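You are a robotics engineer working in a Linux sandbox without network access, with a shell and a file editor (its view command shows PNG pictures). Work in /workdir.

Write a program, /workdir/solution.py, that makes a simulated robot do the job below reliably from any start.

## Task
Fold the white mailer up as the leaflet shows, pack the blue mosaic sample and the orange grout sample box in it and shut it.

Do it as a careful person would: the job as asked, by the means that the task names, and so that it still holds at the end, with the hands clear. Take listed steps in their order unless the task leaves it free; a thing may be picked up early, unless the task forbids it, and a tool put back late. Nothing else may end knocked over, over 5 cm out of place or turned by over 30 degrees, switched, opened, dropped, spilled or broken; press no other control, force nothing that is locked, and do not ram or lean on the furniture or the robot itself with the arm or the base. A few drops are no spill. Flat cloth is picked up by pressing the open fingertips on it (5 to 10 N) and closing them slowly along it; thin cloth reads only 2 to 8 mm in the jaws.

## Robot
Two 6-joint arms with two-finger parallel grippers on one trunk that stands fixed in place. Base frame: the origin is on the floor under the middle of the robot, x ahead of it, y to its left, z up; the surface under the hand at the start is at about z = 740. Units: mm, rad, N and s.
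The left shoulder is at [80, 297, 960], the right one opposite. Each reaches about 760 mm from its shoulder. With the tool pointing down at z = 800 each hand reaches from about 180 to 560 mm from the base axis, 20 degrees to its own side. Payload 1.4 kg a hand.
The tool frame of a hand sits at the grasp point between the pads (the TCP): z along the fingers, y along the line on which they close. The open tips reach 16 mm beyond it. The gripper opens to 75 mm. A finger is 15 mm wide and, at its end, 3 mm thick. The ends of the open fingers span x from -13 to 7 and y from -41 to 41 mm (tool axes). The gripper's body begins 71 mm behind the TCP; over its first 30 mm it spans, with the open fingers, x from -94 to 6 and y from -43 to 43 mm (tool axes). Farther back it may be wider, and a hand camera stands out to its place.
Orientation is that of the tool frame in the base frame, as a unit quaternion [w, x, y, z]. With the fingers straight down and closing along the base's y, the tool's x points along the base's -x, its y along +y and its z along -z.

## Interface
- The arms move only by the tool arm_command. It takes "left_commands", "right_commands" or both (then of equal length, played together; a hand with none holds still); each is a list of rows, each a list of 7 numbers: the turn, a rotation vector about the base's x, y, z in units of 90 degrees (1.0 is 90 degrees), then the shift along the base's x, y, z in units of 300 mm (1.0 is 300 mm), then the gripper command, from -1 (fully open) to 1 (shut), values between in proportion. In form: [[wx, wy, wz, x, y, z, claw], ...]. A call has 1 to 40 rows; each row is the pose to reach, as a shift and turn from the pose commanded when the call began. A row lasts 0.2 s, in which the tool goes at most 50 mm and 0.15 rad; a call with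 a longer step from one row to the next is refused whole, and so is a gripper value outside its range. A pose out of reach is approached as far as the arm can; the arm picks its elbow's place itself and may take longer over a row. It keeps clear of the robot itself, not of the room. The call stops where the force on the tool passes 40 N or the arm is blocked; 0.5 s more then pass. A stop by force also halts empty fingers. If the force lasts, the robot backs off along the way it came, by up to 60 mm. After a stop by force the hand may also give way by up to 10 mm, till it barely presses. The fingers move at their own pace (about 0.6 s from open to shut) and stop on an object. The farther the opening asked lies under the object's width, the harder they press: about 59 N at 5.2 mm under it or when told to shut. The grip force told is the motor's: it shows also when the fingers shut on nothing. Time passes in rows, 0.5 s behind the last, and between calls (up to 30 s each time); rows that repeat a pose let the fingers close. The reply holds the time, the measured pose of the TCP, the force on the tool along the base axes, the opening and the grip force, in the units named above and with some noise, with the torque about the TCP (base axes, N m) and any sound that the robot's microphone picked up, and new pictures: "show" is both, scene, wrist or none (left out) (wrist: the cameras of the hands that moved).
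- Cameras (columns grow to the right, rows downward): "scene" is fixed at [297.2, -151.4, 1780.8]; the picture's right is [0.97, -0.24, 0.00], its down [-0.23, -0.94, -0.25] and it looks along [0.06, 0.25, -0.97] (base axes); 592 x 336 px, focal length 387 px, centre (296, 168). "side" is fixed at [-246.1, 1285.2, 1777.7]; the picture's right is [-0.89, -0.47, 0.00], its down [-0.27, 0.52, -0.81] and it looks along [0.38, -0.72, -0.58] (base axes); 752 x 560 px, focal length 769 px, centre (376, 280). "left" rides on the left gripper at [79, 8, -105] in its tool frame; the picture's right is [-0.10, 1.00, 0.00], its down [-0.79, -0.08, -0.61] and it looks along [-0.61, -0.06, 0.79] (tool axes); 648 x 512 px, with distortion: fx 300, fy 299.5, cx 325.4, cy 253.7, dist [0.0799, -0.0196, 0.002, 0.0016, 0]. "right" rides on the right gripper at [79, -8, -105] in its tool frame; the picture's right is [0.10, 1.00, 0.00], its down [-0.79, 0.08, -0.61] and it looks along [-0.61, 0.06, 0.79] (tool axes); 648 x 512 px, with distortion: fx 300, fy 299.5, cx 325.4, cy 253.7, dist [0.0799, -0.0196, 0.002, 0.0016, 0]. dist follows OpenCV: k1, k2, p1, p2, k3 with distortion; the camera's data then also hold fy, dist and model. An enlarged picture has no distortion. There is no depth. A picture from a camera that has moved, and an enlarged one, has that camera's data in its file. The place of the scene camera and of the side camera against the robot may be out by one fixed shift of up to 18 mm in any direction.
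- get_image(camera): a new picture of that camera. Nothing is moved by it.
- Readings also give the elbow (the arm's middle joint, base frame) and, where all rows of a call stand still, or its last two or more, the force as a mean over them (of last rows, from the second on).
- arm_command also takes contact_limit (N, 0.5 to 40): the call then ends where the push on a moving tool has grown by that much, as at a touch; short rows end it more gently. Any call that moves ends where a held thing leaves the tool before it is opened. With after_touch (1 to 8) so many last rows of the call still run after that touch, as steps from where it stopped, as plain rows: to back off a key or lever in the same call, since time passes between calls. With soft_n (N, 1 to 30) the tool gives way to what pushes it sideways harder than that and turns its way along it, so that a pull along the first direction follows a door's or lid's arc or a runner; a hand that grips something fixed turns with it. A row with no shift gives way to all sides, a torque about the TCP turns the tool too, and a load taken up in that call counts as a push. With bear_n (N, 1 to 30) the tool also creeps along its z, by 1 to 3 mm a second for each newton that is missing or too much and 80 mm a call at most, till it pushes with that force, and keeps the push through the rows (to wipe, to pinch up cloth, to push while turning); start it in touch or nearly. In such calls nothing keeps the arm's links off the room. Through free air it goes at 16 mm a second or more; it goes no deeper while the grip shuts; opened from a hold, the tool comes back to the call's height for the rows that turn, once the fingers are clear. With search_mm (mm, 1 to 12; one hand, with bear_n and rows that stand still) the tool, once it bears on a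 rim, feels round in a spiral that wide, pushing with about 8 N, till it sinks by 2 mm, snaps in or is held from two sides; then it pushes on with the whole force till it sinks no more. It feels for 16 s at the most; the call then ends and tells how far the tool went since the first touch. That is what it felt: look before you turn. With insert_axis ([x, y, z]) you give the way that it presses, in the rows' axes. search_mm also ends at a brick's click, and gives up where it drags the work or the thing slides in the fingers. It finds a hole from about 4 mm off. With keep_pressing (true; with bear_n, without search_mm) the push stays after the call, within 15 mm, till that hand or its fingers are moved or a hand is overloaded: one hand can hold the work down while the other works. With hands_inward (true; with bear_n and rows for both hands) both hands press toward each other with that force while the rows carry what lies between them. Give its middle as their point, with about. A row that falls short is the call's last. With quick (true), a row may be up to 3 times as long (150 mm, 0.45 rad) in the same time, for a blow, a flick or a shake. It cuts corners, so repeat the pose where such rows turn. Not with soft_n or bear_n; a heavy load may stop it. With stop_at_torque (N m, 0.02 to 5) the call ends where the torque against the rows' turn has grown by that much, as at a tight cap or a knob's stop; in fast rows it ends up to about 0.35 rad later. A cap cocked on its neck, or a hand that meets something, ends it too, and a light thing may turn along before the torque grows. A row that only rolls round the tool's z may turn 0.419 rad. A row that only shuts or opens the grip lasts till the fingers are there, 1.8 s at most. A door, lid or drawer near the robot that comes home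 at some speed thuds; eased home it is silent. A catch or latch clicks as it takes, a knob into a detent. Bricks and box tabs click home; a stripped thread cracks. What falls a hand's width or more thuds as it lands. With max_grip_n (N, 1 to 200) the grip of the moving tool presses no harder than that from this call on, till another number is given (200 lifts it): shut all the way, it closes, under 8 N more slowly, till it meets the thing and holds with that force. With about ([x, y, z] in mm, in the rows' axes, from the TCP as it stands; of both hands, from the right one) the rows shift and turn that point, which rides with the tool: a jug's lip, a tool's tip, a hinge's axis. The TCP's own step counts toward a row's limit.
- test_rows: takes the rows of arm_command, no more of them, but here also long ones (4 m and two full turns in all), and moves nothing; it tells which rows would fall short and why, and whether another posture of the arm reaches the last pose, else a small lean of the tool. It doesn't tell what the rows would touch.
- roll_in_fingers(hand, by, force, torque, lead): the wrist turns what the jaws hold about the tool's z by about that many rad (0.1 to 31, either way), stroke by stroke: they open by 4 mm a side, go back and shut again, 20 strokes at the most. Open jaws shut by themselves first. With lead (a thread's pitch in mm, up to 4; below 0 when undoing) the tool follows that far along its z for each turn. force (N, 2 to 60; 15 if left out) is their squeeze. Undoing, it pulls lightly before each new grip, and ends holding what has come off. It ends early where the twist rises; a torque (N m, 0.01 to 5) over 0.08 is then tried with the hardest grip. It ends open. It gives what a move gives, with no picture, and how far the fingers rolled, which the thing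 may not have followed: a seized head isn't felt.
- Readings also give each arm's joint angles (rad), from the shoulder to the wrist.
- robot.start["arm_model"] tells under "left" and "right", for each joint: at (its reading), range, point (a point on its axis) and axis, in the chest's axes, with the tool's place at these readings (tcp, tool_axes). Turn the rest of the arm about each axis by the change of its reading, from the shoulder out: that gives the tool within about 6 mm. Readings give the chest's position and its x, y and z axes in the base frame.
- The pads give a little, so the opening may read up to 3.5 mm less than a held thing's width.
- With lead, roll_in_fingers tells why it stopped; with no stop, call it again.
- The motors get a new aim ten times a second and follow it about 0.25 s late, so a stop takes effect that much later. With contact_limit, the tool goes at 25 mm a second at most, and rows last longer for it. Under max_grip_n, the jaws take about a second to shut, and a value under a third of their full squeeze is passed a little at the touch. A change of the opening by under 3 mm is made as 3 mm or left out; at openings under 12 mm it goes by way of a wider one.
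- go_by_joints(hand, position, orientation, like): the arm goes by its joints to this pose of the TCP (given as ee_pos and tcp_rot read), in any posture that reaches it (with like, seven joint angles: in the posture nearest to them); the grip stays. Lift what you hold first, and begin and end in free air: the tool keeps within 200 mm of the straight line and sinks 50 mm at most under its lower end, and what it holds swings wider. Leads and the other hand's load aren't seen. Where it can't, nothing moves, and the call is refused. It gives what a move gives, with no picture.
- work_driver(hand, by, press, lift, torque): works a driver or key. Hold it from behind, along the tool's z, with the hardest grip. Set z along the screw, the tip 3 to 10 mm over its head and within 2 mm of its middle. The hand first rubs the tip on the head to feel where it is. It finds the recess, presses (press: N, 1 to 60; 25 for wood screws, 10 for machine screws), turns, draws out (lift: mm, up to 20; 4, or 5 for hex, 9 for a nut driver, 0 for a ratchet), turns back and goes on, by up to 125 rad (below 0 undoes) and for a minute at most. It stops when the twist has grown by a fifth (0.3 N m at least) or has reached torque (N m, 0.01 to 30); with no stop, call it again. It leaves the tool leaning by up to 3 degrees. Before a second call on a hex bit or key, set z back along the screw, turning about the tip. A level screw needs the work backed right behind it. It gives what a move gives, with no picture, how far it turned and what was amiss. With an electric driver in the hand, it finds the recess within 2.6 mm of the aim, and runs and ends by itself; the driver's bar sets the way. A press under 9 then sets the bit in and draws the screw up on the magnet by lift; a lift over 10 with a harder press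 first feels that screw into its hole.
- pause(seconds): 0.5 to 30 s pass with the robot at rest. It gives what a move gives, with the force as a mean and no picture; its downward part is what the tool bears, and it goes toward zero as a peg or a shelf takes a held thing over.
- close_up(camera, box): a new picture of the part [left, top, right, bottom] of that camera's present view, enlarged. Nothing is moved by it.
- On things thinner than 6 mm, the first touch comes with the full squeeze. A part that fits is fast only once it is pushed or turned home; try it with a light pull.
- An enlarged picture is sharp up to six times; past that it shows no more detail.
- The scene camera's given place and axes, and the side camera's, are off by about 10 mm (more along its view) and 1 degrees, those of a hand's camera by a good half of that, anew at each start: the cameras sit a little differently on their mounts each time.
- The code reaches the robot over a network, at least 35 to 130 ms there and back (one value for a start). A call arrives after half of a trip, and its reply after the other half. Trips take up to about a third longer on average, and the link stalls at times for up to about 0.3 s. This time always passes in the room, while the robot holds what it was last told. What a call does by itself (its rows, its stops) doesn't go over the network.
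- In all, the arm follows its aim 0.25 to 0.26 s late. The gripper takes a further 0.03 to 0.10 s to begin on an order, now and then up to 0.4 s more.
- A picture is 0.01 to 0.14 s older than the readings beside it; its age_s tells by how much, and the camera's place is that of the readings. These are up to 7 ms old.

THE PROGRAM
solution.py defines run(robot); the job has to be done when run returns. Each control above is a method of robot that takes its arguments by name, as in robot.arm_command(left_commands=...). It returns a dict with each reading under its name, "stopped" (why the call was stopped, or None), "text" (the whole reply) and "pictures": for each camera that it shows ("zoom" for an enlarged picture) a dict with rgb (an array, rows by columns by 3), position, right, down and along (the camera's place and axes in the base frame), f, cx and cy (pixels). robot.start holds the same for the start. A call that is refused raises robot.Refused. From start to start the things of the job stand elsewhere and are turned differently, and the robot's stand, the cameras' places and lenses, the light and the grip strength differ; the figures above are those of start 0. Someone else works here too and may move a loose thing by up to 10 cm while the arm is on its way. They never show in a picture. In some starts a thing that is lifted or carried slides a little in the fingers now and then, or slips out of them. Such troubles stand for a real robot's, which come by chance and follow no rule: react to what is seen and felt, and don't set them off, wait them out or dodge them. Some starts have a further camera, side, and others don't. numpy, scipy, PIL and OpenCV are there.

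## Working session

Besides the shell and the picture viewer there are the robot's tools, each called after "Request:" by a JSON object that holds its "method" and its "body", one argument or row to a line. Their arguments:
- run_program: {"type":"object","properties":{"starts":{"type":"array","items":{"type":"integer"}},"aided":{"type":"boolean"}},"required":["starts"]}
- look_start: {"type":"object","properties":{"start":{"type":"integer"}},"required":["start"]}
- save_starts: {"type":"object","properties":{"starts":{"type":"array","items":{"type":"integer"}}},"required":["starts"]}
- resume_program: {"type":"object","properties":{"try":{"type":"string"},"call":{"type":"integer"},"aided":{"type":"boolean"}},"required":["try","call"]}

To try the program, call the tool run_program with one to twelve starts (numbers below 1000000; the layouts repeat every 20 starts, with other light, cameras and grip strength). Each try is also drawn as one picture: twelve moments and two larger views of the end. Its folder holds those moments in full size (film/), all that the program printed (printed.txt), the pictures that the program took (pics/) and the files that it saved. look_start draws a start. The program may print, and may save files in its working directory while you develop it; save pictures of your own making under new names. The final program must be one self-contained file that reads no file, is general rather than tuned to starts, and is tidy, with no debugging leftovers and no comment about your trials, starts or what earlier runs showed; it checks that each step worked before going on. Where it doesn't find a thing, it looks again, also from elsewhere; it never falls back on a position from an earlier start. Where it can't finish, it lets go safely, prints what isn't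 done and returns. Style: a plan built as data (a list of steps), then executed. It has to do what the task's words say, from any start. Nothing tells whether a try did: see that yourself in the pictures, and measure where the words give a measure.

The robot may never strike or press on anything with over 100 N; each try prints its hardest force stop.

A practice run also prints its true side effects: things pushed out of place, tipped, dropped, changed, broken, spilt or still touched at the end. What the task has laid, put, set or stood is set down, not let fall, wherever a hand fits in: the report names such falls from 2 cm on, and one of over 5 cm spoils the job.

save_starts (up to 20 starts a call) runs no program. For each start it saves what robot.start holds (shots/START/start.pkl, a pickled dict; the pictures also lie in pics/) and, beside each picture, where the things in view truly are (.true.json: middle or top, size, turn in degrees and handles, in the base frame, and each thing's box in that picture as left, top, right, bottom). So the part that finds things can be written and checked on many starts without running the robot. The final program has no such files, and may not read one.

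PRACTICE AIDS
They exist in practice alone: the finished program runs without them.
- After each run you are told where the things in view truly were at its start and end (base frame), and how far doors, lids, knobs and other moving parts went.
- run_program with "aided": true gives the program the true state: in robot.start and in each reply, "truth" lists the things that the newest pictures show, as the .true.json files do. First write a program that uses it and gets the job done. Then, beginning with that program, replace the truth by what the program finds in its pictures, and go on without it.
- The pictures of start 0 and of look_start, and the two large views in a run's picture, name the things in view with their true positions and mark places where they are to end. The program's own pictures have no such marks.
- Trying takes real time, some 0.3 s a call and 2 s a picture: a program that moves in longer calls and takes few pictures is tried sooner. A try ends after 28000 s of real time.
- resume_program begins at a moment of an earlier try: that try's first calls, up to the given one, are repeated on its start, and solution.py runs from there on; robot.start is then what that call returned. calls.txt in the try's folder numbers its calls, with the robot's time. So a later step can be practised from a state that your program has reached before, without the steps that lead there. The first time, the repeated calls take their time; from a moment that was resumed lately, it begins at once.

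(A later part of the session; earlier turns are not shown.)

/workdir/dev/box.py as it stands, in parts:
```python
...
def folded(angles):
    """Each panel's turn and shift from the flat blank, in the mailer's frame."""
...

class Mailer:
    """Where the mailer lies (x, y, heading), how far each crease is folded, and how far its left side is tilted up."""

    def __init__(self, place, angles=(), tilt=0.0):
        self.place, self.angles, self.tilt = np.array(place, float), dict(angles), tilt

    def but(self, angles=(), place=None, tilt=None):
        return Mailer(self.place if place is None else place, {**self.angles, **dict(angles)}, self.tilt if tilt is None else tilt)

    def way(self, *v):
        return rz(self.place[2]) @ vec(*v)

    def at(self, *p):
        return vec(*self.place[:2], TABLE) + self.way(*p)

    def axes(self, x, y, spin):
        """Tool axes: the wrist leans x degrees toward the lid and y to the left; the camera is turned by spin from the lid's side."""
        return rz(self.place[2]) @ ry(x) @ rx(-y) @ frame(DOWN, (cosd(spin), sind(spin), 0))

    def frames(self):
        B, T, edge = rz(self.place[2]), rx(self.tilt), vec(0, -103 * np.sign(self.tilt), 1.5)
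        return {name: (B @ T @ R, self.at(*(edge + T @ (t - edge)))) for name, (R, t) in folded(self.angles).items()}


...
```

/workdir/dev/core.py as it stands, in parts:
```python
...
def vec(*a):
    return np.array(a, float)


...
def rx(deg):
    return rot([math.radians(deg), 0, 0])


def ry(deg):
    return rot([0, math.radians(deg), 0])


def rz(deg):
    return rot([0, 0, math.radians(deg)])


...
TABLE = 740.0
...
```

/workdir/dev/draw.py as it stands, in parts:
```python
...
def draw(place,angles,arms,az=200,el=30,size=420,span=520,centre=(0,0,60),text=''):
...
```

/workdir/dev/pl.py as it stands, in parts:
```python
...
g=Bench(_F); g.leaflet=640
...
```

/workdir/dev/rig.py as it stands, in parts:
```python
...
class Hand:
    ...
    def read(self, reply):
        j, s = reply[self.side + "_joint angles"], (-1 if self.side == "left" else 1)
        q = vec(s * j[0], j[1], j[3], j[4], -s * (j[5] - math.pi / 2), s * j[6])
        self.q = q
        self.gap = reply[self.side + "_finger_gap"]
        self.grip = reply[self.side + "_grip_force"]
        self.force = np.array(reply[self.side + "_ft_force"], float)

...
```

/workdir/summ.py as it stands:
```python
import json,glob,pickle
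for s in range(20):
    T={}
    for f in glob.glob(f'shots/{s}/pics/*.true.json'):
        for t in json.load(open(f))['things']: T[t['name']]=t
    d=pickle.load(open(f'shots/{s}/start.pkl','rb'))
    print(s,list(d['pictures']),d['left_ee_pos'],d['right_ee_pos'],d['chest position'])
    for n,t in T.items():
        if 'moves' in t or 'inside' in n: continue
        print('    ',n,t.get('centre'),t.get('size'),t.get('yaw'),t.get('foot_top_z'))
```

```bash
cd /workdir/dev; cat folds.py dev2.py
```

```text
# ---------------------------------------------------------------- folding

FLIPS = (1, -1)
CARD = 3.0


def jaw(crease, roll, inner, gap):
    """The middle of the fingertips when the one on the crease's inner side stands at inner."""
    return inner + crease.ray(roll) * gap / 2


def pinch_ear(bench, wall):
    """Lifts the wall's left ear off the table: one fingertip pins the card, the other bears on the ear's edge."""
    side, name, along, slant, top = "left", "left %s ear" % wall, 90 * SIGN[wall], -2.5, 34
    hand, crease = bench.hands[side], Crease(bench.mailer, name)
    lean, flip = bench.choose(side, product((0, -10, 10, -20, 20), FLIPS), lambda lean, flip: [
        (jaw(crease, a, crease.at(along, -3, 0, 3), 66), crease.axes(a, lean, flip), 66, bench.mailer) for a in (slant, top)], PANELS)

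    def stop(inner, roll, gap, jaws=None, pin=0.0, rest=0.0, pull=0.0):
        half = crease.ray(roll) * gap / 2
        return inner + half, crease.axes(roll, lean, flip), jaws, wrench((-half, pin * DOWN), (half, rest * DOWN - pull * crease.out))

    def inner():
        return hand.pose()[0] - crease.ray(slant) * hand.gap / 2

    bench.fly(side, *stop(crease.at(along, -3, 0, 45), slant, 66)[:2], 66)
    bench.go(side, stop(crease.at(along, -3, 0, 9), slant, 66))
    bench.settle(side, within=0.8)
    if not bench.touch(side, DOWN, 15, 4):
        raise Trouble("the blank was not felt")
    bench.go(side, stop(inner(), slant, 66, None, 22, 3))
    while hand.grip < 2 and hand.jaws > 55:
        bench.go(side, (None, None, hand.jaws - 3.2), rest=3)
    bench.go(side, (None, None, None, stop(inner(), slant, 62, None, 24, 2, 6)[3]))
    if hand.grip < 10:
        bench.go(side, (None, None, hand.jaws - 3.2), rest=3)
    bench.note("squeeze", side)
    pivot = inner()
    bench.go(side, *[stop(pivot, a, hand.gap, None, 22, -0.5, 6) for a in range(1, top + 1, 3)], turn=1.6)
    bench.note("rolled", side)
    bench.wait(3)
    bench.let_go(side, WIDE, 40 * crease.ray(top + 60))
    bench.look({name: 17})
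    if bench.mailer.angles[name] < 9:
        raise Trouble("the ear did not come up")


def raise_wall(bench, wall, top, place):
    """Takes the raised ear by its edges and turns the wall up with it; on the way the blank slides to place."""
    side, along, slant, start = "left", 127, -3.0, bench.mailer
    hand, far = bench.hands[side], max(0, place[0] - start.place[0]) * (wall == "back")
    carry = 22 + far / 7
    share = [(slant, 0), (12, 0), (22, 0.3 if far > 40 else 0), (carry + 1, 1), (top, 1)]
    course = [(a, np.interp(a, *zip(*share))) for a in np.arange(slant, 22, 4)]
    course += [(np.interp(t, [s for _, s in share[2:4]], [22, carry + 1]), t) for t in np.linspace(share[2][1], 1, 8)]
    course += [(a, 1) for a in np.linspace(carry + 1, top, 8)[1:]]

    def stage(roll, t):
        mailer = start.but({wall: roll - slant}, start.place + t * (place - start.place))
        return Crease(mailer, wall), mailer

    def poses(lean, flip):
        for roll, t in course[::-4]:
            crease, mailer = stage(roll, t)
            yield crease.at(along, 33, roll - slant, 3), crease.axes(roll, lean, flip), 56, mailer

    lean, flip = bench.choose(side, product((0, 10, -10, 20, -20), FLIPS), poses, (wall, "left %s ear" % wall, "left outer", "left wing"))
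    crease = Crease(start, wall)
    R = crease.axes(slant, lean, flip)
    bench.fly(side, crease.at(along, 32, 0, 55), R, 70)
    bench.go(side, (crease.at(along, 32, 0, 9), R))
    bench.settle(side)
    if not bench.touch(side, DOWN, 15, 4):
        raise Trouble("the blank was not felt")
    height = crease.locate(hand.pose()[0])[2]
    bench.go(side, (crease.at(along, 32.5, 0, height), R, 0, 3 * DOWN), rest=3, max_grip_n=50)
    bench.note("edge grip", side)
    if not 51 < hand.gap < 58:
        raise Trouble("the ear is not between the fingers")
    _, radius, height = crease.locate(hand.pose()[0])
    stops = []
    for roll, t in course[1:]:
        crease, _ = stage(roll, t)
        stops.append((crease.at(along, radius, roll - slant, height), crease.axes(roll, lean, flip), None,
                      wrench((-30 * crease.ray(roll), (1.5 + 4 * max(0, roll - carry) / 40) * DOWN))))
    bench.go(side, *stops, step=8, turn=3)
    bench.settle(side, within=2)
    bench.note("raised", side)
    bench.mailer = stage(top, 1)[1]
    bench.look(moved=12)
    if bench.mailer.angles[wall] < 0.8 * top:
        raise Trouble("the %s wall did not come up" % wall)


def take_wall(bench, side, wall, options, angles):
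    """Takes a wall by its faces, in a way that lets it be turned to those angles; the other hand then lets go."""
    hand, mailer = bench.hands[side], bench.mailer
    crease, now = Crease(mailer, wall), mailer.angles[wall]
    along, radius, lean, flip = bench.choose(side, options, lambda along, radius, lean, flip: [
        (crease.at(along, radius, a) - back * crease.axes(a - 90, lean, flip)[:, 2], crease.axes(a - 90, lean, flip), jaws, mailer.but({wall: a}))
        for a, jaws, back in [(now, 36, 0), (now, 36, 60)] + [(a, CARD, 0) for a in angles]], (wall, "%s %s ear" % (side, wall), side + " wing"), 11)
    tip, R = crease.at(along, radius, now), crease.axes(now - 90, lean, flip)
    bench.fly(side, tip - 60 * R[:, 2], R, 36)
    bench.go(side, (tip,), step=20)
    bench.settle(side)
    bench.go(side, (None, None, 0), rest=3, max_grip_n=50)
    bench.note("face grip", side)
    if hand.gap < 1:
        raise Trouble("the %s wall is not between the fingers" % wall)
    tip, R = hand.goal = hand.pose()
    now = crease.angle_of(R[:, 1] * np.sign(R[:, 1] @ crease.ray(now + 90))) - 90
    shift = -(tip - crease.origin) @ crease.ray(now + 90) / sind(now)
    bench.mailer = mailer.but({wall: now}, mailer.place + shift * crease.out * (1, 1, 0))
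    bench.go(side, (tip, R, None, 3 * DOWN))
    helper = bench.hands[OTHER[side]]
    bench.let_go(helper.side, min(helper.gap + 20, WIDE), 50 * unit(0.25 * UP - helper.pose()[1][:, 2]))
    bench.note("taken %.0f shift %.1f" % (now, shift), side)


def turn_wall(bench, side, wall, angle, place=None, press=4.0):
    """Turns the wall that the hand holds, while the floor stays on the table and slides to place."""
    start, (tip, R) = bench.mailer, bench.hands[side].goal
    place = start.place if place is None else place
    F, t = start.frames()[wall]
    tip, R, first, stops = F.T @ (tip - t), F.T @ R, start.angles[wall], []
    for share in np.linspace(0, 1, 13)[1:]:
        a = first + share * (angle - first)
        bench.mailer = start.but({wall: a}, start.place + share * (place - start.place))
        (F, t), crease = bench.mailer.frames()[wall], Crease(bench.mailer, wall)
        torque = crease.torque * (angle > first)
        push = wrench((crease.at(60 * SIGN[side], 0) - t - F @ tip, press * DOWN)) + np.r_[0, 0, 0, cross(crease.out, UP) * torque]
        stops.append((t + F @ tip, F @ R, None, push))
    bench.go(side, *stops, step=12, turn=4)
    bench.settle(side, within=2)


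def break_back_wall(bench):
    """Bends the back wall so far over that it springs back no farther than upright."""
    side = "right"
    take_wall(bench, side, "back", product((-145, -138, -130), (48, 42), (-56, -52, -60), (-1,)), (100, 125, 141))
    bench.park("left")
    turn_wall(bench, side, "back", 141, press=5)
    bench.note("bent", side)
    bench.truth("bent")
    bench.wait(15)
    turn_wall(bench, side, "back", 90, press=2)
    bench.let_go(side, 30, -75 * bench.hands[side].pose()[1][:, 2])
    bench.look({"back": 87}, moved=15)


def hold_front_wall(bench, side):
    s = SIGN[side]
    take_wall(bench, side, "front", product((28 * s, 45 * s), (36,), (40 * s, 30 * s, 50 * s), FLIPS), (92,))


def meet(mailer, name, start, way, R):
    """Where the tips stand when the shut fingers, coming from start along way, meet the panel."""
    balls, frame_, tip = fingers(0), mailer.frames()[name], start
    for _ in range(25):
        tip = tip + way * (panel_distance(name, frame_, tip + balls[:, :3] @ R.T) - balls[:, 3]).min()
    return tip


def pushing(mailer, name, along, depth, R):
    """Where the shut fingers, reaching depth past the panel's edge, hold it as it stands, and how they push."""
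    crease, angle = Crease(mailer, name), mailer.angles[name]
    slope = angle + max(0, (crease.angle_of(-R[:, 2]) - angle + 180) % 360 - 180)
    way = crease.ray(slope + 90)
    tip = meet(mailer, name, crease.at(along, crease.width, angle) - depth * crease.ray(slope) - 25 * way, way, R)
    return tip, crease.ray(angle + 90) * crease.torque / (crease.width - depth)


def blend(R0, R1, share):
    return rot(share * rotvec(R1 @ R0.T)) @ R0


def pin(bench, side, force=12.0):
    """Bears down on the held wall so that the floor stays where it is."""
    hand = bench.hands[side]
    for _ in range(3):
        height = hand.pose()[0][2]
        hand.goal, hand.way = (hand.pose()[0], hand.goal[1]), np.zeros(6)
        bench.go(side, (None, None, None, force * DOWN))
        if hand.pose()[0][2] > height - 1.5:
            break
    hand.goal = hand.pose()[0], hand.goal[1]
    bench.note("pinned", side)


def fold_ear(bench, side, wall):
    """Pushes an ear in, well past square."""
    mailer, name, s = bench.mailer, "%s %s ear" % (side, wall), SIGN[side]
    angles = np.linspace(mailer.angles.get(name, 0), 110, 10)

    def course(first, last):
        R0, R1 = [mailer.axes(x, s * y, s * spin) for x, y, spin in (first, last)]
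        for a in angles:
            stage, R = mailer.but({name: a}), blend(R0, R1, max(a, 0) / 110)
            yield *pushing(stage, name, 96 * SIGN[wall], 16, R), R, stage

    option = bench.choose(side, product([(0, 45, 180), (-20, 45, 180), (-20, 45, 135)], [(-15, 48, 225), (-30, 48, 200)]),
                          lambda *option: [(tip, R, 0, stage) for tip, _, R, stage in list(course(*option))[::3]], (name,), 14)
    stops = [(tip, R, 0, force) for tip, force, R, _ in course(*option)]
    crease, (tip, R, _, _) = Crease(mailer, name), stops[0]
    before = tip - 12 * crease.ray(angles[0] + 90)
    bench.fly(side, before - 50 * R[:, 2], R, 0)
    bench.go(side, (before,), step=20, rest=0)
    bench.go(side, *stops, step=10, turn=5)
    bench.settle(side, within=2.5, tries=2)
    bench.note("ear", side)
    bench.truth("ear")
    bench.wait(2)
    bench.let_go(side, 0, -75 * stops[-1][1][:, 2])
    bench.look({name: 61})
    if bench.mailer.angles[name] < 45:
        raise Trouble("the %s does not stay in" % name)


def raise_side(bench, side):
    """Gets the fingers under the tilted side and sweeps it up; the leaning front wall lets its ear slide up the side."""
    holder, s = OTHER[side], SIGN[side]
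    outer, top, inner = side + " outer", side + " top", side + " inner"
    ears = dict.fromkeys((side + " front ear", side + " back ear"), 88)

    def course(lean, flip):
        R = Crease(bench.mailer, outer).axes(-56, lean, flip)
        for a in np.arange(20, 91, 10):
            mailer = bench.mailer.but({outer: a, **ears})
            depth = np.interp(a, (30, 70), (22, 50))
            tip, force = pushing(mailer, inner, 0, depth, R)
            yield tip, R, unit(force) * np.interp(a, (10, 40, 60, 90), (130, 260, 200, 170)) / (131 - depth), mailer

    flat = bench.feel().but({"front": 70})
    bench.go(holder, bench.holding(bench.mailer), bench.holding(flat.but(tilt=8 * s)), step=5, turn=2)
    bench.settle(holder)
    crease = Crease(bench.feel(), outer)
    option = bench.choose(side, product((-25, -32, -15), FLIPS), lambda *option: [(tip, R, 0, m) for tip, R, _, m in list(course(*option))[::2]]
                          + [(crease.at(0, 155, 0, 35), crease.axes(-56, *option), 0, bench.mailer)], (outer, top, inner), 12)
    bench.mailer = bench.mailer.but(tilt=8 * s)
    bench.fly(side, crease.at(0, 155, 0, 35), crease.axes(-56, *option), 0)
    bench.go(side, (crease.at(0, 145, 0, 9),), (crease.at(0, 112, 0, 9),), step=12, rest=0)
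    flat = bench.mailer = bench.mailer.but(tilt=0)
    bench.move({holder: [bench.holding(flat), bench.holding(flat, 12)], side: [(None, None, None, UP)]}, step=5, turn=2)
    bench.feel()
    bench.truth("flat", ["scene"])
    bench.track(side, [(tip, R, 0, force) for tip, R, force, _ in course(*option)], 4, step=12)
    bench.truth("outer", ["scene"])
    bench.go(holder, bench.holding(bench.feel().but({"front": 87}), 12), step=5, turn=3)
    bench.mailer = bench.feel().but({outer: 90, **ears})


ROLL_OVER = [(38, 37, -48, 54, 1, 0), (20, 37, -48, 54, 3, 1), (2, 36, -48, 54, 5, 3), (1.5, 36, -30, 54, 5, 4), (1.5, 36, -15, 50, 5, 4),
             (1.5, 36, 0, 42, 4, 4), (1.5, 36, 0, 30, 3, 3), (1.5, 36, 0, 19, 2, 2)]


def roll_side(bench, side):
    """One finger holds the outer wall upright while the other rolls the inner wall over the ears till its tabs click in."""
    hand, (outer, top, inner) = bench.hands[side], [side + " " + name for name in ("outer", "top", "inner")]
    crease, parts = Crease(bench.mailer, outer), (outer, top, inner, side + " front ear", side + " back ear")
    done = bench.mailer.but(dict.fromkeys(parts, 90))

    def stop(out, up, roll, gap, inward, down, lean, flip):
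        return crease.at(0, out, 0, up) - crease.ray(roll) * gap / 2, crease.axes(roll, lean, flip), gap, down * DOWN - inward * crease.out

    option = bench.choose(side, product((-24, -30, -18), FLIPS), lambda *option: [(*stop(*key, *option)[:3], done) for key in ROLL_OVER], parts, 12)
    for key in ROLL_OVER:
        crease = Crease(bench.feel(), outer)
        bench.go(side, stop(*key, *option), step=10, turn=4, rest=0)
        bench.note("roll %d %d" % key[2:4], side)
        bench.truth("roll", ["scene"])
    bench.go(side, (crease.at(0, -3.5, 0, 36), None, 0, 3 * DOWN), step=5, rest=4, max_grip_n=15)
    bench.note("closed", side)
    bench.truth("closed")
    bench.mailer = done


import pickle, base64, zlib, builtins, traceback
np.set_printoptions(precision=1,suppress=True,linewidth=190)
def print(*a,**k):
    with open('out.txt','a') as f: builtins.print(*a,file=f)
KEYS={'front wall':'front','back wall':'back','lid':'lid','tuck flap':'flap','lid flap':'flap','flap':'flap'}
for _s in('left','right'): KEYS.update({_s+' front ear':_s+' front ear',_s+' back ear':_s+' back ear',_s+' outer wall':_s+' outer',_s+' wall top':_s+' top',_s+' inner wall':_s+' inner',_s+' lid wing':_s+' wing'})
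def short(angles): return ' '.join(''.join(w[0] for w in k.split()).upper()+('l' if k=='flap' else '')+'=%.1f'%v for k,v in sorted(angles.items()) if abs(v)>2)
class Dev(BASE if 'BASE' in globals() else Bench):
    n=0; pics=False
    def call(s,name,**a):
        r=Rig.call(s,name,**a); s.n+=1
        if name=='arm_command':
            odd=[l for l in r['text'].split('\n') if l and not l.startswith(('left_','right_','t:','chest','left joints','right joints','stops so far'))]
            if odd: print('TEXT',s.n,odd,r['stopped'],r['left_ft_force'],r['right_ft_force'])
        return r
    def choose(s,side,*a,**k):
        o=Bench.choose(s,side,*a,**k); print('   choose',side,'%.0f'%s.chosen[0],s.chosen[1:]); return o
    def note(s,tag,side):
        x=s.hands[side]; p,R=x.pose(); B=rz(s.mailer.place[2])
        print(s.n,'  ',tag,side[0],'tip',B.T@(p-s.mailer.at(0,0,0)),'err',B.T@(p-x.goal[0]),'rot',np.degrees(B.T@rotvec(R@x.goal[1].T)),'F',B.T@x.felt(),'gap',x.gap,'grip',x.grip)
    def zoom(s,cam,P,mm):
        c=s.views[cam]; Q=(P-c['position'])@axes_of(c); u,v=project(c,Q); H,W=c['shape'][:2]; b=min(H/2,c['f']*mm/Q[2]/2); a=b*W/H
        u=np.clip(u,a,W-a); v=np.clip(v,b,H-b)
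        return s.call('close_up',camera=cam,box=[int(u-a),int(v-b),int(u+a),int(v+b)])
    def truth(s,tag='',cams=None,mm=430):
        if 'MOCK' in globals(): return
        T={}; s.shots={}
        for cam in cams or list(s.views):
            r=s.zoom(cam,s.mailer.at(30,0,70),mm); T.update({t['name']:t for t in r.get('truth',[])}); s.shots[cam]=r['pictures'].get('zoom')
        ang={KEYS.get(n[13:],n):t['now'] for n,t in T.items() if 'now' in t}; m=T.get('white mailer'); place=None; s.T=T
        if m:
            place=vec(*m['centre'][:2],m['yaw']+90); f=Mailer((0,0,0),{**s.mailer.angles,**ang}).frames(); A=[];Bs=[]
            for n,t in T.items():
                k=KEYS.get(n[13:]); mid={'front':(-95.4,0),'back':(95.5,0),'lid':(189,0),'outer':(0,134.5),'top':(0,169.5),'inner':(0,204)}.get(k and k.split()[-1])
                if mid and abs(ang.get(k,0))<3: A.append((f[k][0]@vec(mid[0],mid[1]*(-1 if 'right' in k else 1),1.5)+f[k][1])[:2]); Bs.append(t['centre'][:2])
            if len(A)>=2:
                A=np.array(A+[(0,0)]); Bs=np.array(Bs+[m['centre'][:2]]); a=A-A.mean(0); b=Bs-Bs.mean(0); yaw=np.degrees(np.arctan2((a[:,0]*b[:,1]-a[:,1]*b[:,0]).sum(),(a*b).sum()))
                if abs(yaw-place[2])<1: place[2]=yaw
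            if not hasattr(s,'bias'): s.bias=s.mailer.place-place
            place=place+s.bias
        print(s.n,'t=%.0f'%s.reply.get('t',0),tag,'box',place,'off',None if m is None else (place-s.mailer.place,m['centre'][2],m['tilt']),short(ang))
        return place,ang
    def look(s,expect=(),moved=4):
        s.mailer=s.mailer.but(expect)
        if 'MOCK' in globals(): return
        prior=s.mailer; place,ang=s.truth('look',list(s.views))
        s.mailer=s.mailer.but(ang,place)
        for h in s.hands: s.shots[h]=s.call('get_image',camera=h)['pictures'][h]
        pickle.dump(dict(shots=s.shots,prior=(prior.place,prior.angles),true=(s.mailer.place,s.mailer.angles),expect=dict(expect),bias=s.bias,hands={h:dict(x.__dict__) for h,x in s.hands.items()},T=s.T),open('look_%03d.pkl'%s.n,'wb'))
    def save(s,tag):
        d={k:v for k,v in s.__dict__.items() if k not in('robot','reply','hands','shots','T','dice','mailer')}; d['hands']={h:dict(x.__dict__) for h,x in s.hands.items()}; d['mailer']=(s.mailer.place,s.mailer.angles)
        pickle.dump(d,open('state_%s.pkl'%tag,'wb')); print('SAVED',tag,'call',s.n)
def dev(robot):
    if 'STATE' in globals():
        g=Dev.__new__(Dev); d=pickle.loads(zlib.decompress(base64.b64decode(STATE))); g.__dict__.update(d); g.robot=robot; g.reply=robot.start; g.dice=np.random.default_rng(0); g.mailer=Mailer(*d['mailer'])
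        for h,v in d['hands'].items():
            x=Hand.__new__(Hand); x.__dict__.update(v); g.hands[h]=x
        return g
    g=Dev(robot)
    g.views={k:{**{a:b for a,b in v.items() if a!='rgb'},'shape':v['rgb'].shape} for k,v in g.views.items()}
    T={t['name']:t for t in robot.start['truth']}; m=T['white mailer']; place=vec(*m['centre'][:2],m['yaw']+90); g.mailer=Mailer(place)
    g.leaflet=max(g.mailer.at(309,y,0)[0] for y in(-80,80))+10
    g.board=vec(*np.mean([T[n]['centre'][:2] for n in('blue mosaic sample','orange grout sample box')],0),772)
    if 'MOCK' in globals():
        g.park('right'); return g
    rng=np.random.default_rng(1); shots={h:[] for h in SHOULDER}; DN=np.diag([-1.,1,-1])
    for h,o in (('right','left'),('left','right')):
        g.park(o); x=g.hands[h]
        while len(shots[h])<8:
            p=g.mailer.at(rng.uniform(-90,90),rng.uniform(-130,130),rng.uniform(60,120))
            R=rz(np.degrees(np.arctan2(*(p-SHOULDER[h])[1::-1])))@ry(rng.uniform(-40,25))@rx(rng.uniform(-35,35))@rz(rng.uniform(-100,100))@DN
            cam=p+R@vec(79,0,-121); al=R@vec(-0.61,0,0.79)
            if al[2]>-0.65 or g.margin(h,p,R,75,g.mailer)[0]<15: continue
            hit=rz(-g.mailer.place[2])@(cam+al*(740-cam[2])/al[2]-g.mailer.at(0,0,0))
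            if abs(hit[1])>150 or not -90<hit[0]<200: continue
            g.fly(h,p,R,75,show='wrist'); sh=shot_of(x,g.reply['pictures'][h],g.mailer.place)
            if sh: shots[h].append(sh); g.mailer.place=adjust(g,{k:v for k,v in shots.items() if v},g.mailer.place)
            else: print('no fit')
        print(h,'%.2f'%x.misfit,x.error[:6]*1e3,x.error[6:9],g.mailer.place)
    g.look(); g.save('cal')
    return g
def run(robot):
    g=dev(robot)
    try: exp(g)
    except Exception as e: print(traceback.format_exc()[-500:])
```

```bash
cd /workdir/dev; cat vis.py calib.py dry2.py pl.py draw.py x1.py x2.py x3.py mk2.sh o.sh
```

```text
# ---------------------------------------------------------------- cameras

def axes_of(pic):
    return Rotation.from_matrix(np.column_stack([pic["right"], pic["down"], pic["along"]])).as_matrix()


def project(pic, Q):
    """Pixels of points given in the camera's frame."""
    z = np.maximum(Q[..., 2], 1e-3)
    x, y = Q[..., 0] / z, Q[..., 1] / z
    if "dist" in pic:
        k1, k2, p1, p2, k3 = pic["dist"]
        r2 = np.minimum(x * x + y * y, 2.5)
        d = 1 + k1 * r2 + k2 * r2 ** 2 + k3 * r2 ** 3
        x, y = x * d + 2 * p1 * x * y + p2 * (r2 + 2 * x * x), y * d + p1 * (r2 + 2 * y * y) + 2 * p2 * x * y
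    return np.stack([pic["cx"] + pic["f"] * x, pic["cy"] + pic.get("fy", pic["f"]) * y], -1)


def rays(pic, uv):
    K = np.array([[pic["f"], 0, pic["cx"]], [0, pic.get("fy", pic["f"]), pic["cy"]], [0, 0, 1.0]])
    xy = cv2.undistortPoints(np.asarray(uv, float).reshape(-1, 1, 2), K, np.array(pic.get("dist", [0] * 5), float))
    return np.column_stack([xy.reshape(-1, 2), np.ones(len(xy))])


def sample(image, uv, order=1):
    return map_coordinates(image, [uv[..., 1] - 0.5, uv[..., 0] - 0.5], order=order, mode="nearest")


# ---------------------------------------------------------------- the flat blank as a calibration target

OUTLINE = [
    [(-126.7, 11), (-126.7, 100)], [(-124.5, 100), (-122.5, 135)], [(-122, 135), (-110, 159.5), (-70, 159.5)],
    [(-65.5, 160), (-65.5, 166.5)], [(-61.7, 168), (-58.2, 233.6), (-46, 233.6)], [(-21, 233.6), (21, 233.6)],
    [(46, 233.6), (58.2, 233.6), (61.7, 168)], [(65.5, 166.5), (65.5, 160)],
    [(70, 159.6), (110.2, 159.6), (122.5, 135)], [(123, 135), (125, 100)],
    [(131, 97.5), (135.2, 109.5), (147.5, 122.6), (165.8, 136.3), (183, 146), (227.5, 146), (245, 92)],
    [(254, 87.5), (290, 87.5)], [(309.5, 67), (309.5, 0)],
    [(46.8, 99), (20.5, 99), (20.5, 94.6), (46.8, 94.6), (46.8, 99)],
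    [(-20.5, 99), (-46.8, 99), (-46.8, 94.6), (-20.5, 94.6), (-20.5, 99)]]
APEXES = np.array([[5.5, -38.7, -0.5], [5.5, 38.7, -0.5]])


def outline_points():
    points, normals = [], []
    for line in OUTLINE:
        for a, b in zip(np.array(line, float), np.array(line[1:], float)):
            length = np.linalg.norm(b - a)
            t = (b - a) / length
            for s in np.arange(1.5, length - 1.2, 3):
                for m in (1, -1):
                    points.append([a[0] + s * t[0], m * (a[1] + s * t[1]), 3])
                    normals.append([-t[1], m * t[0], 0])
    return np.array(points), np.array(normals)


def fit_blank(pic, p, C, reaches=(34, 24, 14, 8, 4, 3)):
    """Refines a camera's pose (p, C) in the blank's frame; returns it with the count of matched edge points."""
    P, N = outline_points()
    blue = cv2.GaussianBlur(pic["rgb"][..., 2].astype(np.float32), (0, 0), 0.7)
    dark = (cv2.GaussianBlur(pic["rgb"].max(2), (0, 0), 1.5) < 60).astype(np.uint8)
    dark = cv2.dilate(cv2.morphologyEx(dark, cv2.MORPH_OPEN, np.ones((9, 9))), np.ones((11, 11)))
    size = vec(*blue.shape[::-1])
    index = np.arange(len(P))
    for reach in reaches:
        uv = project(pic, (P - p) @ C)
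        along = project(pic, (P + np.cross(N, [0, 0, 0.5]) - p) @ C) - uv
        n = along[:, ::-1] * [1, -1] / (np.linalg.norm(along, axis=1)[:, None] + 1e-9)
        n *= np.sign(((project(pic, (P + 0.5 * N - p) @ C) - uv) * n).sum(1))[:, None]
        s = np.arange(-reach - 1, reach + 1.01, 0.5)
        line = uv[:, None] + s[None, :, None] * n[:, None]
        profile = sample(blue, line)
        fall = (profile[:, :-2] - profile[:, 2:]) * (1 - sample(dark, line, 0)[:, 1:-1])
        k = np.clip(np.argmax(fall * (1 - 0.5 * (s[1:-1] / reach) ** 2), 1), 1, fall.shape[1] - 2)
        a, b, c = fall[index, k - 1], fall[index, k], fall[index, k + 1]
        found = uv + n * (s[1:-1][k] + 0.5 * np.clip(0.5 * (a - c) / np.minimum(a - 2 * b + c, -1e-3), -1, 1))[:, None]
        seen = ((P - p) @ C[:, 2] > 30) & (uv > 4).all(1) & (uv < size - 4).all(1) & (b > 6)

        def miss(x):
            return ((project(pic, (P - p - x[:3]) @ rot(x[3:] / 200) @ C) - found) * n).sum(1)

        for _ in range(4):
            r = miss(np.zeros(6))
            J = np.column_stack([(miss(e) - r) / 1e-3 for e in np.eye(6) * 1e-3])
            w = seen / (1 + (r / max(0.5, reach / 6)) ** 2) ** 2
            information = J.T @ (J * w[:, None])
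            x = -np.linalg.solve(information + 0.01 * np.eye(6), J.T @ (w * r))
            p, C = p + x[:3], rot(x[3:] / 200) @ C
    good = seen & (np.abs(r) < 1.2)
    return p, C, information, good.sum(), good.sum() / max(seen.sum(), 1)


def find_apexes(pics):
    """Pixels of the two open fingertips, from pictures with changing backgrounds."""
    steady = np.percentile([pic["rgb"][..., 2] for pic in pics], 85, axis=0).astype(np.float32)
    out = []
    for a, b in ((170, 328), (328, 490)):
        part = steady[150:300, a:b]
        level = (np.percentile(part[-25:], 5) + np.median(part[:30])) / 2
        big = cv2.resize(part, None, fx=8, fy=8, interpolation=cv2.INTER_CUBIC)
        _, labels, stats, _ = cv2.connectedComponentsWithStats((big < level).astype(np.uint8))
        v, u = np.nonzero(labels == 1 + np.argmax(stats[1:, 4]))
        out.append((a + (u[v < v.min() + 8].mean() + 0.5) / 8, 150 + v.min() / 8))
    return np.array(out)


def adjust(rig, shots, place):
    """Fits both arms' errors and the blank's place (x, y, heading) to the shots."""
    sides, n = list(shots), len(ERROR_PRIOR)
    apexes = {s: find_apexes([shot["pic"] for shot in shots[s]]) for s in sides if len(shots[s]) >= 3}

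    def misfit(x, side):
        hand, error = rig.hands[side], ERROR_PRIOR + x[:n] * ERROR_SIGMA
        origin, B = vec(place[0] + x[n], place[1] + x[n + 1], TABLE), rz(place[2] + x[n + 2] / 4)
        lens_p, lens_C = hand.lens(error)
        out = [x[:n]]
        for shot in shots[side]:
            tip, R = hand.model(shot["q"], shot["lean"], error)
            E = B.T @ R @ lens_C @ shot["C"].T
            out.append(shot["weight"] @ vec(*(B.T @ (tip + R @ lens_p - origin) - shot["p"]), 200 * E[2, 1], 200 * E[0, 2], 200 * E[1, 0]))
        if side in apexes:
            out.append(3 * (project(shots[side][0]["pic"], (APEXES - lens_p) @ lens_C) - apexes[side]).ravel())
        return np.concatenate(out)

    x = np.concatenate([(rig.hands[s].error - ERROR_PRIOR) / ERROR_SIGMA for s in sides] + [np.zeros(3)])
    for _ in range(4):
        H, g = np.diag([0.0] * (len(x) - 3) + [0.003] * 3), np.zeros(len(x))
        for k, s in enumerate(sides):
            own = np.r_[k * n:k * n + n, len(x) - 3:len(x)]
            r = misfit(x[own], s)
            J = np.column_stack([(misfit(x[own] + e, s) - r) / 1e-3 for e in np.eye(n + 3) * 1e-3])
            w = np.ones(len(r))
            w[n:] = 1 / np.sqrt(1 + (r[n:] / 2) ** 2)
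            H[np.ix_(own, own)] += J.T @ (J * w[:, None])
            g[own] += J.T @ (w * r)
        x -= np.linalg.solve(H, g)
    for k, s in enumerate(sides):
        rig.hands[s].error = ERROR_PRIOR + x[k * n:k * n + n] * ERROR_SIGMA
        rig.hands[s].misfit = np.sqrt(np.mean(misfit(np.r_[x[k * n:k * n + n], x[-3:]], s)[n:] ** 2))
    return place + x[-3:] * [1, 1, 0.25]


def shot_of(hand, pic, place):
    origin, B = vec(place[0], place[1], TABLE), rz(place[2])
    p, C = hand.camera()
    p, C, information, count, share = fit_blank(pic, B.T @ (p - origin), B.T @ C)
    if count < 100 or share < 0.6:
        return None
    spread = np.linalg.inv(information + 1e-4 * np.eye(6)) * 2 + np.diag([0.6] * 3 + [0.4] * 3) ** 2
    return dict(pic=pic, q=hand.q.copy(), lean=hand.lean(), p=p, C=C, weight=np.linalg.cholesky(np.linalg.inv(spread)).T)
# dry run of solution.py on an ideal robot. dry2.py [-v] [-d] [layout numbers]  (-d draws /tmp/m.png at each note)
import sys,os,importlib.util,numpy as np,time,pickle,json,glob
os.makedirs('/tmp/dry',exist_ok=True); os.chdir('/tmp/dry')
sp=importlib.util.spec_from_file_location('solution','/workdir/solution.py'); S=importlib.util.module_from_spec(sp); sp.loader.exec_module(S); S.MOCK=True
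exec(open('/workdir/dev/draw.py').read(),S.__dict__)
class Fake:
    start={}
    def __getattr__(s,n): return lambda **k: {'text':'','stopped':None,'pictures':{}}
class Any(float):
    __lt__=__gt__=__le__=__ge__=lambda s,o: s.ok
def send(g,aims,**o):
    g.n+=1; n=max(map(len,aims.values())); last={s:h.aim for s,h in g.hands.items()}; wp=wh=99; g.secs=getattr(g,'secs',0)+.6
    for k in range(n):
        nxt={s:(aims[s][min(k,len(aims[s])-1)][0] if s in aims else last[s]) for s in last}
        g.secs+=.2*max(S.rows_between(s,last[s],nxt[s]) for s in aims)
        m=1+int(max(np.abs(nxt[s]-last[s]).max() for s in last)/0.08)
        for t in np.arange(1,m+1)/m:
            B={s:S.arm_balls(s,last[s]+t*(nxt[s]-last[s]),g.hands[s].gap) for s in last}; a,b=B.values()
            wp=min(wp,min((S.block_distance(B[s][:,:3],(-100,-450,795),(160,450,860))-B[s][:,3]).min() for s in aims))
            wh=min(wh,(S.cdist(a[:,:3],b[:,:3])-a[:,None,3]-b[None,:,3]).min())
        last=nxt
    if wp<15 or wh<12: S.print('!! call',g.n,'platform %.0f hands %.0f'%(wp,wh))
    for s,a in aims.items():
        h=g.hands[s]; h.aim,h.jaws=a[-1]; h.gap=max(h.jaws,0); h.q=h.posture(*h.goal); h.aim=h.q.copy(); h.grip=12
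        if h.jaws<=0:
            who=[f.function for f in __import__('inspect').stack(0)]; h.gap=next((v for k,v in S.MOCKGAP.items() if k in who),0); h.grip=50
def touch(g,side,way,far,*a,**k):
    h=g.hands[side]; g.move({side:[(h.goal[0]+way*min(far,6),None)]}); return True
S.Rig.send=send; S.Rig.touch=touch
if not hasattr(S,'MOCKGAP'): S.MOCKGAP={}
S.MOCKGAP={'raise_wall':55,'take_wall':2.5,'turn_wall':2.5,'pin':2.5,'hold_back':2.5,'roll_side':9,'pack':48,'shift':9,'hold_side':9,'bend':2.5,**S.MOCKGAP}
ims=[]; note=S.Dev.note
def note2(g,tag,side):
    if '-v' in sys.argv: note(g,tag,side)
    if '-d' in sys.argv: ims.append(S.draw(g.mailer.place,g.mailer.angles,{s:(h.q,h.gap) for s,h in g.hands.items()},*getattr(S,'VIEW',(150,28)),size=380,text=tag))
S.Dev.note=note2
for n in [int(a) for a in sys.argv[1:] if a[0]!='-'] or [3]:
    if os.path.exists('out.txt'): os.remove('out.txt')
    F=Fake(); F.start=pickle.load(open(f'/workdir/shots/{n}/start.pkl','rb'))
    F.start['truth']=[t for f in glob.glob(f'/workdir/shots/{n}/pics/*.true.json') for t in json.load(open(f))['things']]
    t=time.time(); S.run(F); o=open('out.txt').read() if os.path.exists('out.txt') else ''
    if '-v' in sys.argv: print(o)
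    else:
        ch=[l.split() for l in o.split('\n') if l.startswith('   choose')]
        print(n,'%.0fs'%(time.time()-t),' '.join(c[2]+(':'+''.join(c[3:5])[2:9].strip("',(") if int(c[2])<8 else '') for c in ch),[l for l in o.split('\n') if l.startswith('!!') or 'Error' in l or 'Trouble:' in l])
if ims: S.sheet(ims[-20:],5 if len(ims)>8 else 4)
# offline planning on the current code: exec(open('pl.py').read())
exec(''.join(open('/workdir/dev/'+f).read() for f in('core.py','vis.py','rig.py','calib.py','box.py','job.py','folds.py','draw.py')))
import pickle
np.set_printoptions(precision=1,suppress=True,linewidth=200)
class _F: start=pickle.load(open('/workdir/shots/3/start.pkl','rb'))
g=Bench(_F); g.leaflet=640
def bal(side,tip,R,jaws):
    q=g.hands[side].posture(tip,R); return g.balls(side,q,jaws) if slack(q)>=0 else None
def worst(side,poses,touch=(),other=None,floor=-1e9):
    w=(1e9,'')
    for p in poses:
        w=min(w,g.margin(side,*p,touch,other))
        if w[0]<floor: break
    return round(float(w[0]),1),w[1]
def pic(m,arms,az=150,el=28,text='',**k):
    return draw(m.place,m.angles,{s:(g.hands[s].posture(t,R),j) for s,(t,R,j) in arms.items()},az,el,text=text,**k)
# offline drawing of mailer + arms (painter's algorithm)
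def draw(place,angles,arms,az=200,el=30,size=420,span=520,centre=(0,0,60),text=''):
    O,B=vec(place[0],place[1],TABLE),rz(place[2]); im=np.full((size,size,3),(120,160,190),np.uint8)
    v=vec(cosd(az)*cosd(el),sind(az)*cosd(el),sind(el)); r=unit(cross(UP,v)) if el<89 else vec(-sind(az),cosd(az),0); u=cross(v,r); k=size/span; c=vec(*centre)
    px=lambda P:np.column_stack([(P-c)@r*k+size/2,size/2-(P-c)@u*k]); items=[]
    for n,(R,t) in folded(angles).items():
        o=np.array(PANELS[n][3],float); N,d=BORDERS[n]; lo,hi=o.min(0),o.max(0)
        G=np.stack(np.meshgrid(np.arange(lo[0],hi[0]+.1,1.2/k),np.arange(lo[1],hi[1]+.1,1.2/k)),-1).reshape(-1,2); e=(G@N.T-d).max(1); G,e=G[e<=0],e[e<=0]
        P=np.column_stack([G,np.full(len(G),1.5)])@R.T+t; sh=170+80*abs(R[:,2]@unit([.3,.5,.8]))
        items.append((P,np.where(e[:,None]>-1.5/k,60,sh)*np.ones(3)))
    for side,(q,gap) in arms.items():
        for *p,rad in arm_balls(side,q,gap):
            p=B.T@(vec(*p)-O); g=np.arange(-rad,rad+.01,.9/k); a,b=[x.ravel() for x in np.meshgrid(g,g)]; m=a*a+b*b<=rad*rad; a,b=a[m],b[m]; h=np.sqrt(rad*rad-a*a-b*b)
            items.append((p+a[:,None]*r+b[:,None]*u+h[:,None]*v,(0.45+0.55*h/rad)[:,None]*(vec(200,90,60) if side=='left' else vec(60,90,200))))
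    P=np.vstack([i[0] for i in items]); C=np.vstack([i[1] for i in items]); o=np.argsort(P@v); uv=px(P[o]).astype(int); C=C[o]
    zb=np.full((size,size),-1e9); z=(P@v)[o]
    for du,dv in((0,0),(1,0),(0,1),(1,1)):
        w=uv+[du,dv]; m=((w>=0)&(w<size)).all(1); m[m]&=z[m]>zb[w[m,1],w[m,0]]; im[w[m,1],w[m,0]]=C[m]; zb[w[m,1],w[m,0]]=z[m]
    cv2.putText(im,text,(4,14),0,.45,(0,0,0),1); return im
def sheet(ims,cols=4,out='/tmp/m.png'):
    ims=ims+[ims[0]*0]*(-len(ims)%cols); cv2.imwrite(out,np.vstack([np.hstack(ims[i:i+cols]) for i in range(0,len(ims),cols)]))
def exp(g):
    hold_front_wall(g,'right'); turn_wall(g,'right','front',92,vec(400,235,0)); pin(g,'right'); g.look(); g.save('f')
    fold_ear(g,'left','front'); fold_ear(g,'left','back'); g.save('g')
    raise_side(g,'left'); g.save('h')
    roll_side(g,'left'); g.save('i')
    g.go('left',(None,None,None,18*DOWN),rest=3); g.note('drag','left'); g.truth()
    g.go('left',(None,None,0,18*DOWN),rest=3,max_grip_n=45); g.note('hard','left'); g.truth()
    g.let_go('left',40,UP*80); g.look()
def exp(g):
    roll_side(g,'left'); g.save('i')
    g.go('left',(None,None,None,18*DOWN),rest=3); g.note('drag','left'); g.truth()
    g.go('left',(None,None,0,18*DOWN),rest=3,max_grip_n=45); g.note('hard','left'); g.truth()
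    g.let_go('left',40,UP*80); g.look()
def exp(g):
    side='right'
    take_wall(g, side, "back", product((-145, -138, -130), (48, 42), (-56, -52, -60), (-1,)), (100, 125, 141))
    g.park('left')
    turn_wall(g, side, "back", 141, press=5); g.note('bent',side); g.look(); g.save('bent')
    cr=Crease(g.mailer,'back'); a=g.mailer.angles['back']
    opt=g.choose('left',product((0,-10,-20),(20,35,10,45),(180,135,225)),lambda x,y,s:[(cr.at(60,50,a,-3-k),g.mailer.axes(x,y,s),0,g.mailer) for k in (0,30)],('back','lid'),12)
    R=g.mailer.axes(*opt)
    g.fly('left',cr.at(60,50,a,-35),R,0); g.go('left',(cr.at(60,50,a,-3),R),step=10)
    for f in (3,7,12,18):
        g.go('left',(cr.at(60,50,a,-3),R,0,f*cr.ray(a+90)),rest=2); g.note('push %d'%f,'left'); g.note('   ','right'); _,ang=g.truth('',['scene']); a=ang.get('back',a)
    g.save('jam')
    for k in range(3): g.wait(30); g.truth('hold',['scene'])
    g.let_go('left',0,-40*cr.ray(a+90)); g.park('left')
    turn_wall(g, side, "back", 92, press=2)
    g.let_go(side, 30, -75 * g.hands[side].pose()[1][:, 2]); g.truth('free',['scene'])
    for k in (5,15,30,30): g.wait(k); g.truth('free',['scene'])
    g.save('free')
#!/bin/bash
# mk2.sh exp.py [state.pkl]
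cd /workdir/dev; cat core.py vis.py rig.py calib.py box.py job.py folds.py dev2.py $1 > /workdir/solution.py
if [ -n "$2" ]; then python3 -c "
import sys,base64,zlib,pickle
b=open('$2','rb').read(); print('resume at call',pickle.loads(b)['n'],file=sys.stderr); print('STATE=%r'%base64.b64encode(zlib.compress(b)))" >> /workdir/solution.py; fi
python3 -m py_compile /workdir/solution.py
#!/bin/bash
cd /workdir; cat $(dev/last.sh)/out.txt | sed 's/off (array(.*]), / /' | cut -c1-${1:-190}
```

```bash
cd /workdir/dev
python3 - <<'E'
import re
s=open('box.py').read()
s=s.replace('''class Mailer:
    """Where the mailer lies (x, y, heading), how far each crease is folded, and how far its left side is tilted up."""

    def __init__(self, place, angles=(), tilt=0.0):
        self.place, self.angles, self.tilt = np.array(place, float), dict(angles), tilt

    def but(self, angles=(), place=None, tilt=None):
        return Mailer(self.place if place is None else place, {**self.angles, **dict(angles)}, self.tilt if tilt is None else tilt)
''','''class Mailer:
    """Where the mailer lies (x, y, heading), how far each crease is folded, and how far its left side or its front is tipped up."""

    def __init__(self, place, angles=(), tilt=0.0, pitch=0.0):
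        self.place, self.angles, self.tilt, self.pitch = np.array(place, float), dict(angles), tilt, pitch

    def but(self, angles=(), **changes):
        return Mailer(**{**vars(self), **changes, "angles": {**self.angles, **dict(angles)}})
''')
s=s.replace('''        B, T, edge = rz(self.place[2]), rx(self.tilt), vec(0, -103 * np.sign(self.tilt), 1.5)
''','''        B, T, edge = rz(self.place[2]), rx(self.tilt) @ ry(self.pitch), vec(64, -103 * np.sign(self.tilt), 1.5)
''')
open('box.py','w').write(s)
s=open('draw.py').read()
s=s.replace("def draw(place,angles,arms,","def draw(m,arms,").replace("    O,B=vec(place[0]","    place=m.place; O,B=vec(place[0]").replace("for n,(R,t) in folded(angles).items():","for n,(R,t) in m.but(place=(0,0,0)).frames().items():\n        t=t-(0,0,TABLE)")
open('draw.py','w').write(s)
s=open('pl.py').read(); s=s.replace("draw(m.place,m.angles,","draw(m,"); open('pl.py','w').write(s)
s=open('dry2.py').read(); s=s.replace("S.draw(g.mailer.place,g.mailer.angles,","S.draw(g.mailer,"); open('dry2.py','w').write(s)
E
grep -n "\.but(" *.py | grep -v "place=\|tilt=" | cut -c1-210; python3 ../summ.py | cut -c1-200
```

```text
dev2.py:46:        s.mailer=s.mailer.but(expect)
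dev2.py:49:        s.mailer=s.mailer.but(ang,place)
folds.py:61:        mailer = start.but({wall: roll - slant}, start.place + t * (place - start.place))
folds.py:102:        (crease.at(along, radius, a) - back * crease.axes(a - 90, lean, flip)[:, 2], crease.axes(a - 90, lean, flip), jaws, mailer.but({wall: a}))
folds.py:115:    bench.mailer = mailer.but({wall: now}, mailer.place + shift * crease.out * (1, 1, 0))
folds.py:130:        bench.mailer = start.but({wall: a}, start.place + share * (place - start.place))
folds.py:200:            stage, R = mailer.but({name: a}), blend(R0, R1, max(a, 0) / 110)
folds.py:230:            mailer = bench.mailer.but({outer: a, **ears})
folds.py:235:    flat = bench.feel().but({"front": 70})
folds.py:250:    bench.go(holder, bench.holding(bench.feel().but({"front": 87}), 12), step=5, turn=3)
folds.py:251:    bench.mailer = bench.feel().but({outer: 90, **ears})
folds.py:262:    done = bench.mailer.but(dict.fromkeys(parts, 90))
job.py:151:        self.mailer = self.mailer.but({name: Crease(Mailer(place), name).angle_of(F @ vec(*PANELS[name][2], 0))}, place)Traceback (most recent call last):
  File "/workdir/dev/../summ.py", line 6, in <module>
    d=pickle.load(open(f'shots/{s}/start.pkl','rb'))
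                  ~~~~^^^^^^^^^^^^^^^^^^^^^^^^^^^^^
FileNotFoundError: [Errno 2] No such file or directory: 'shots/0/start.pkl'
```

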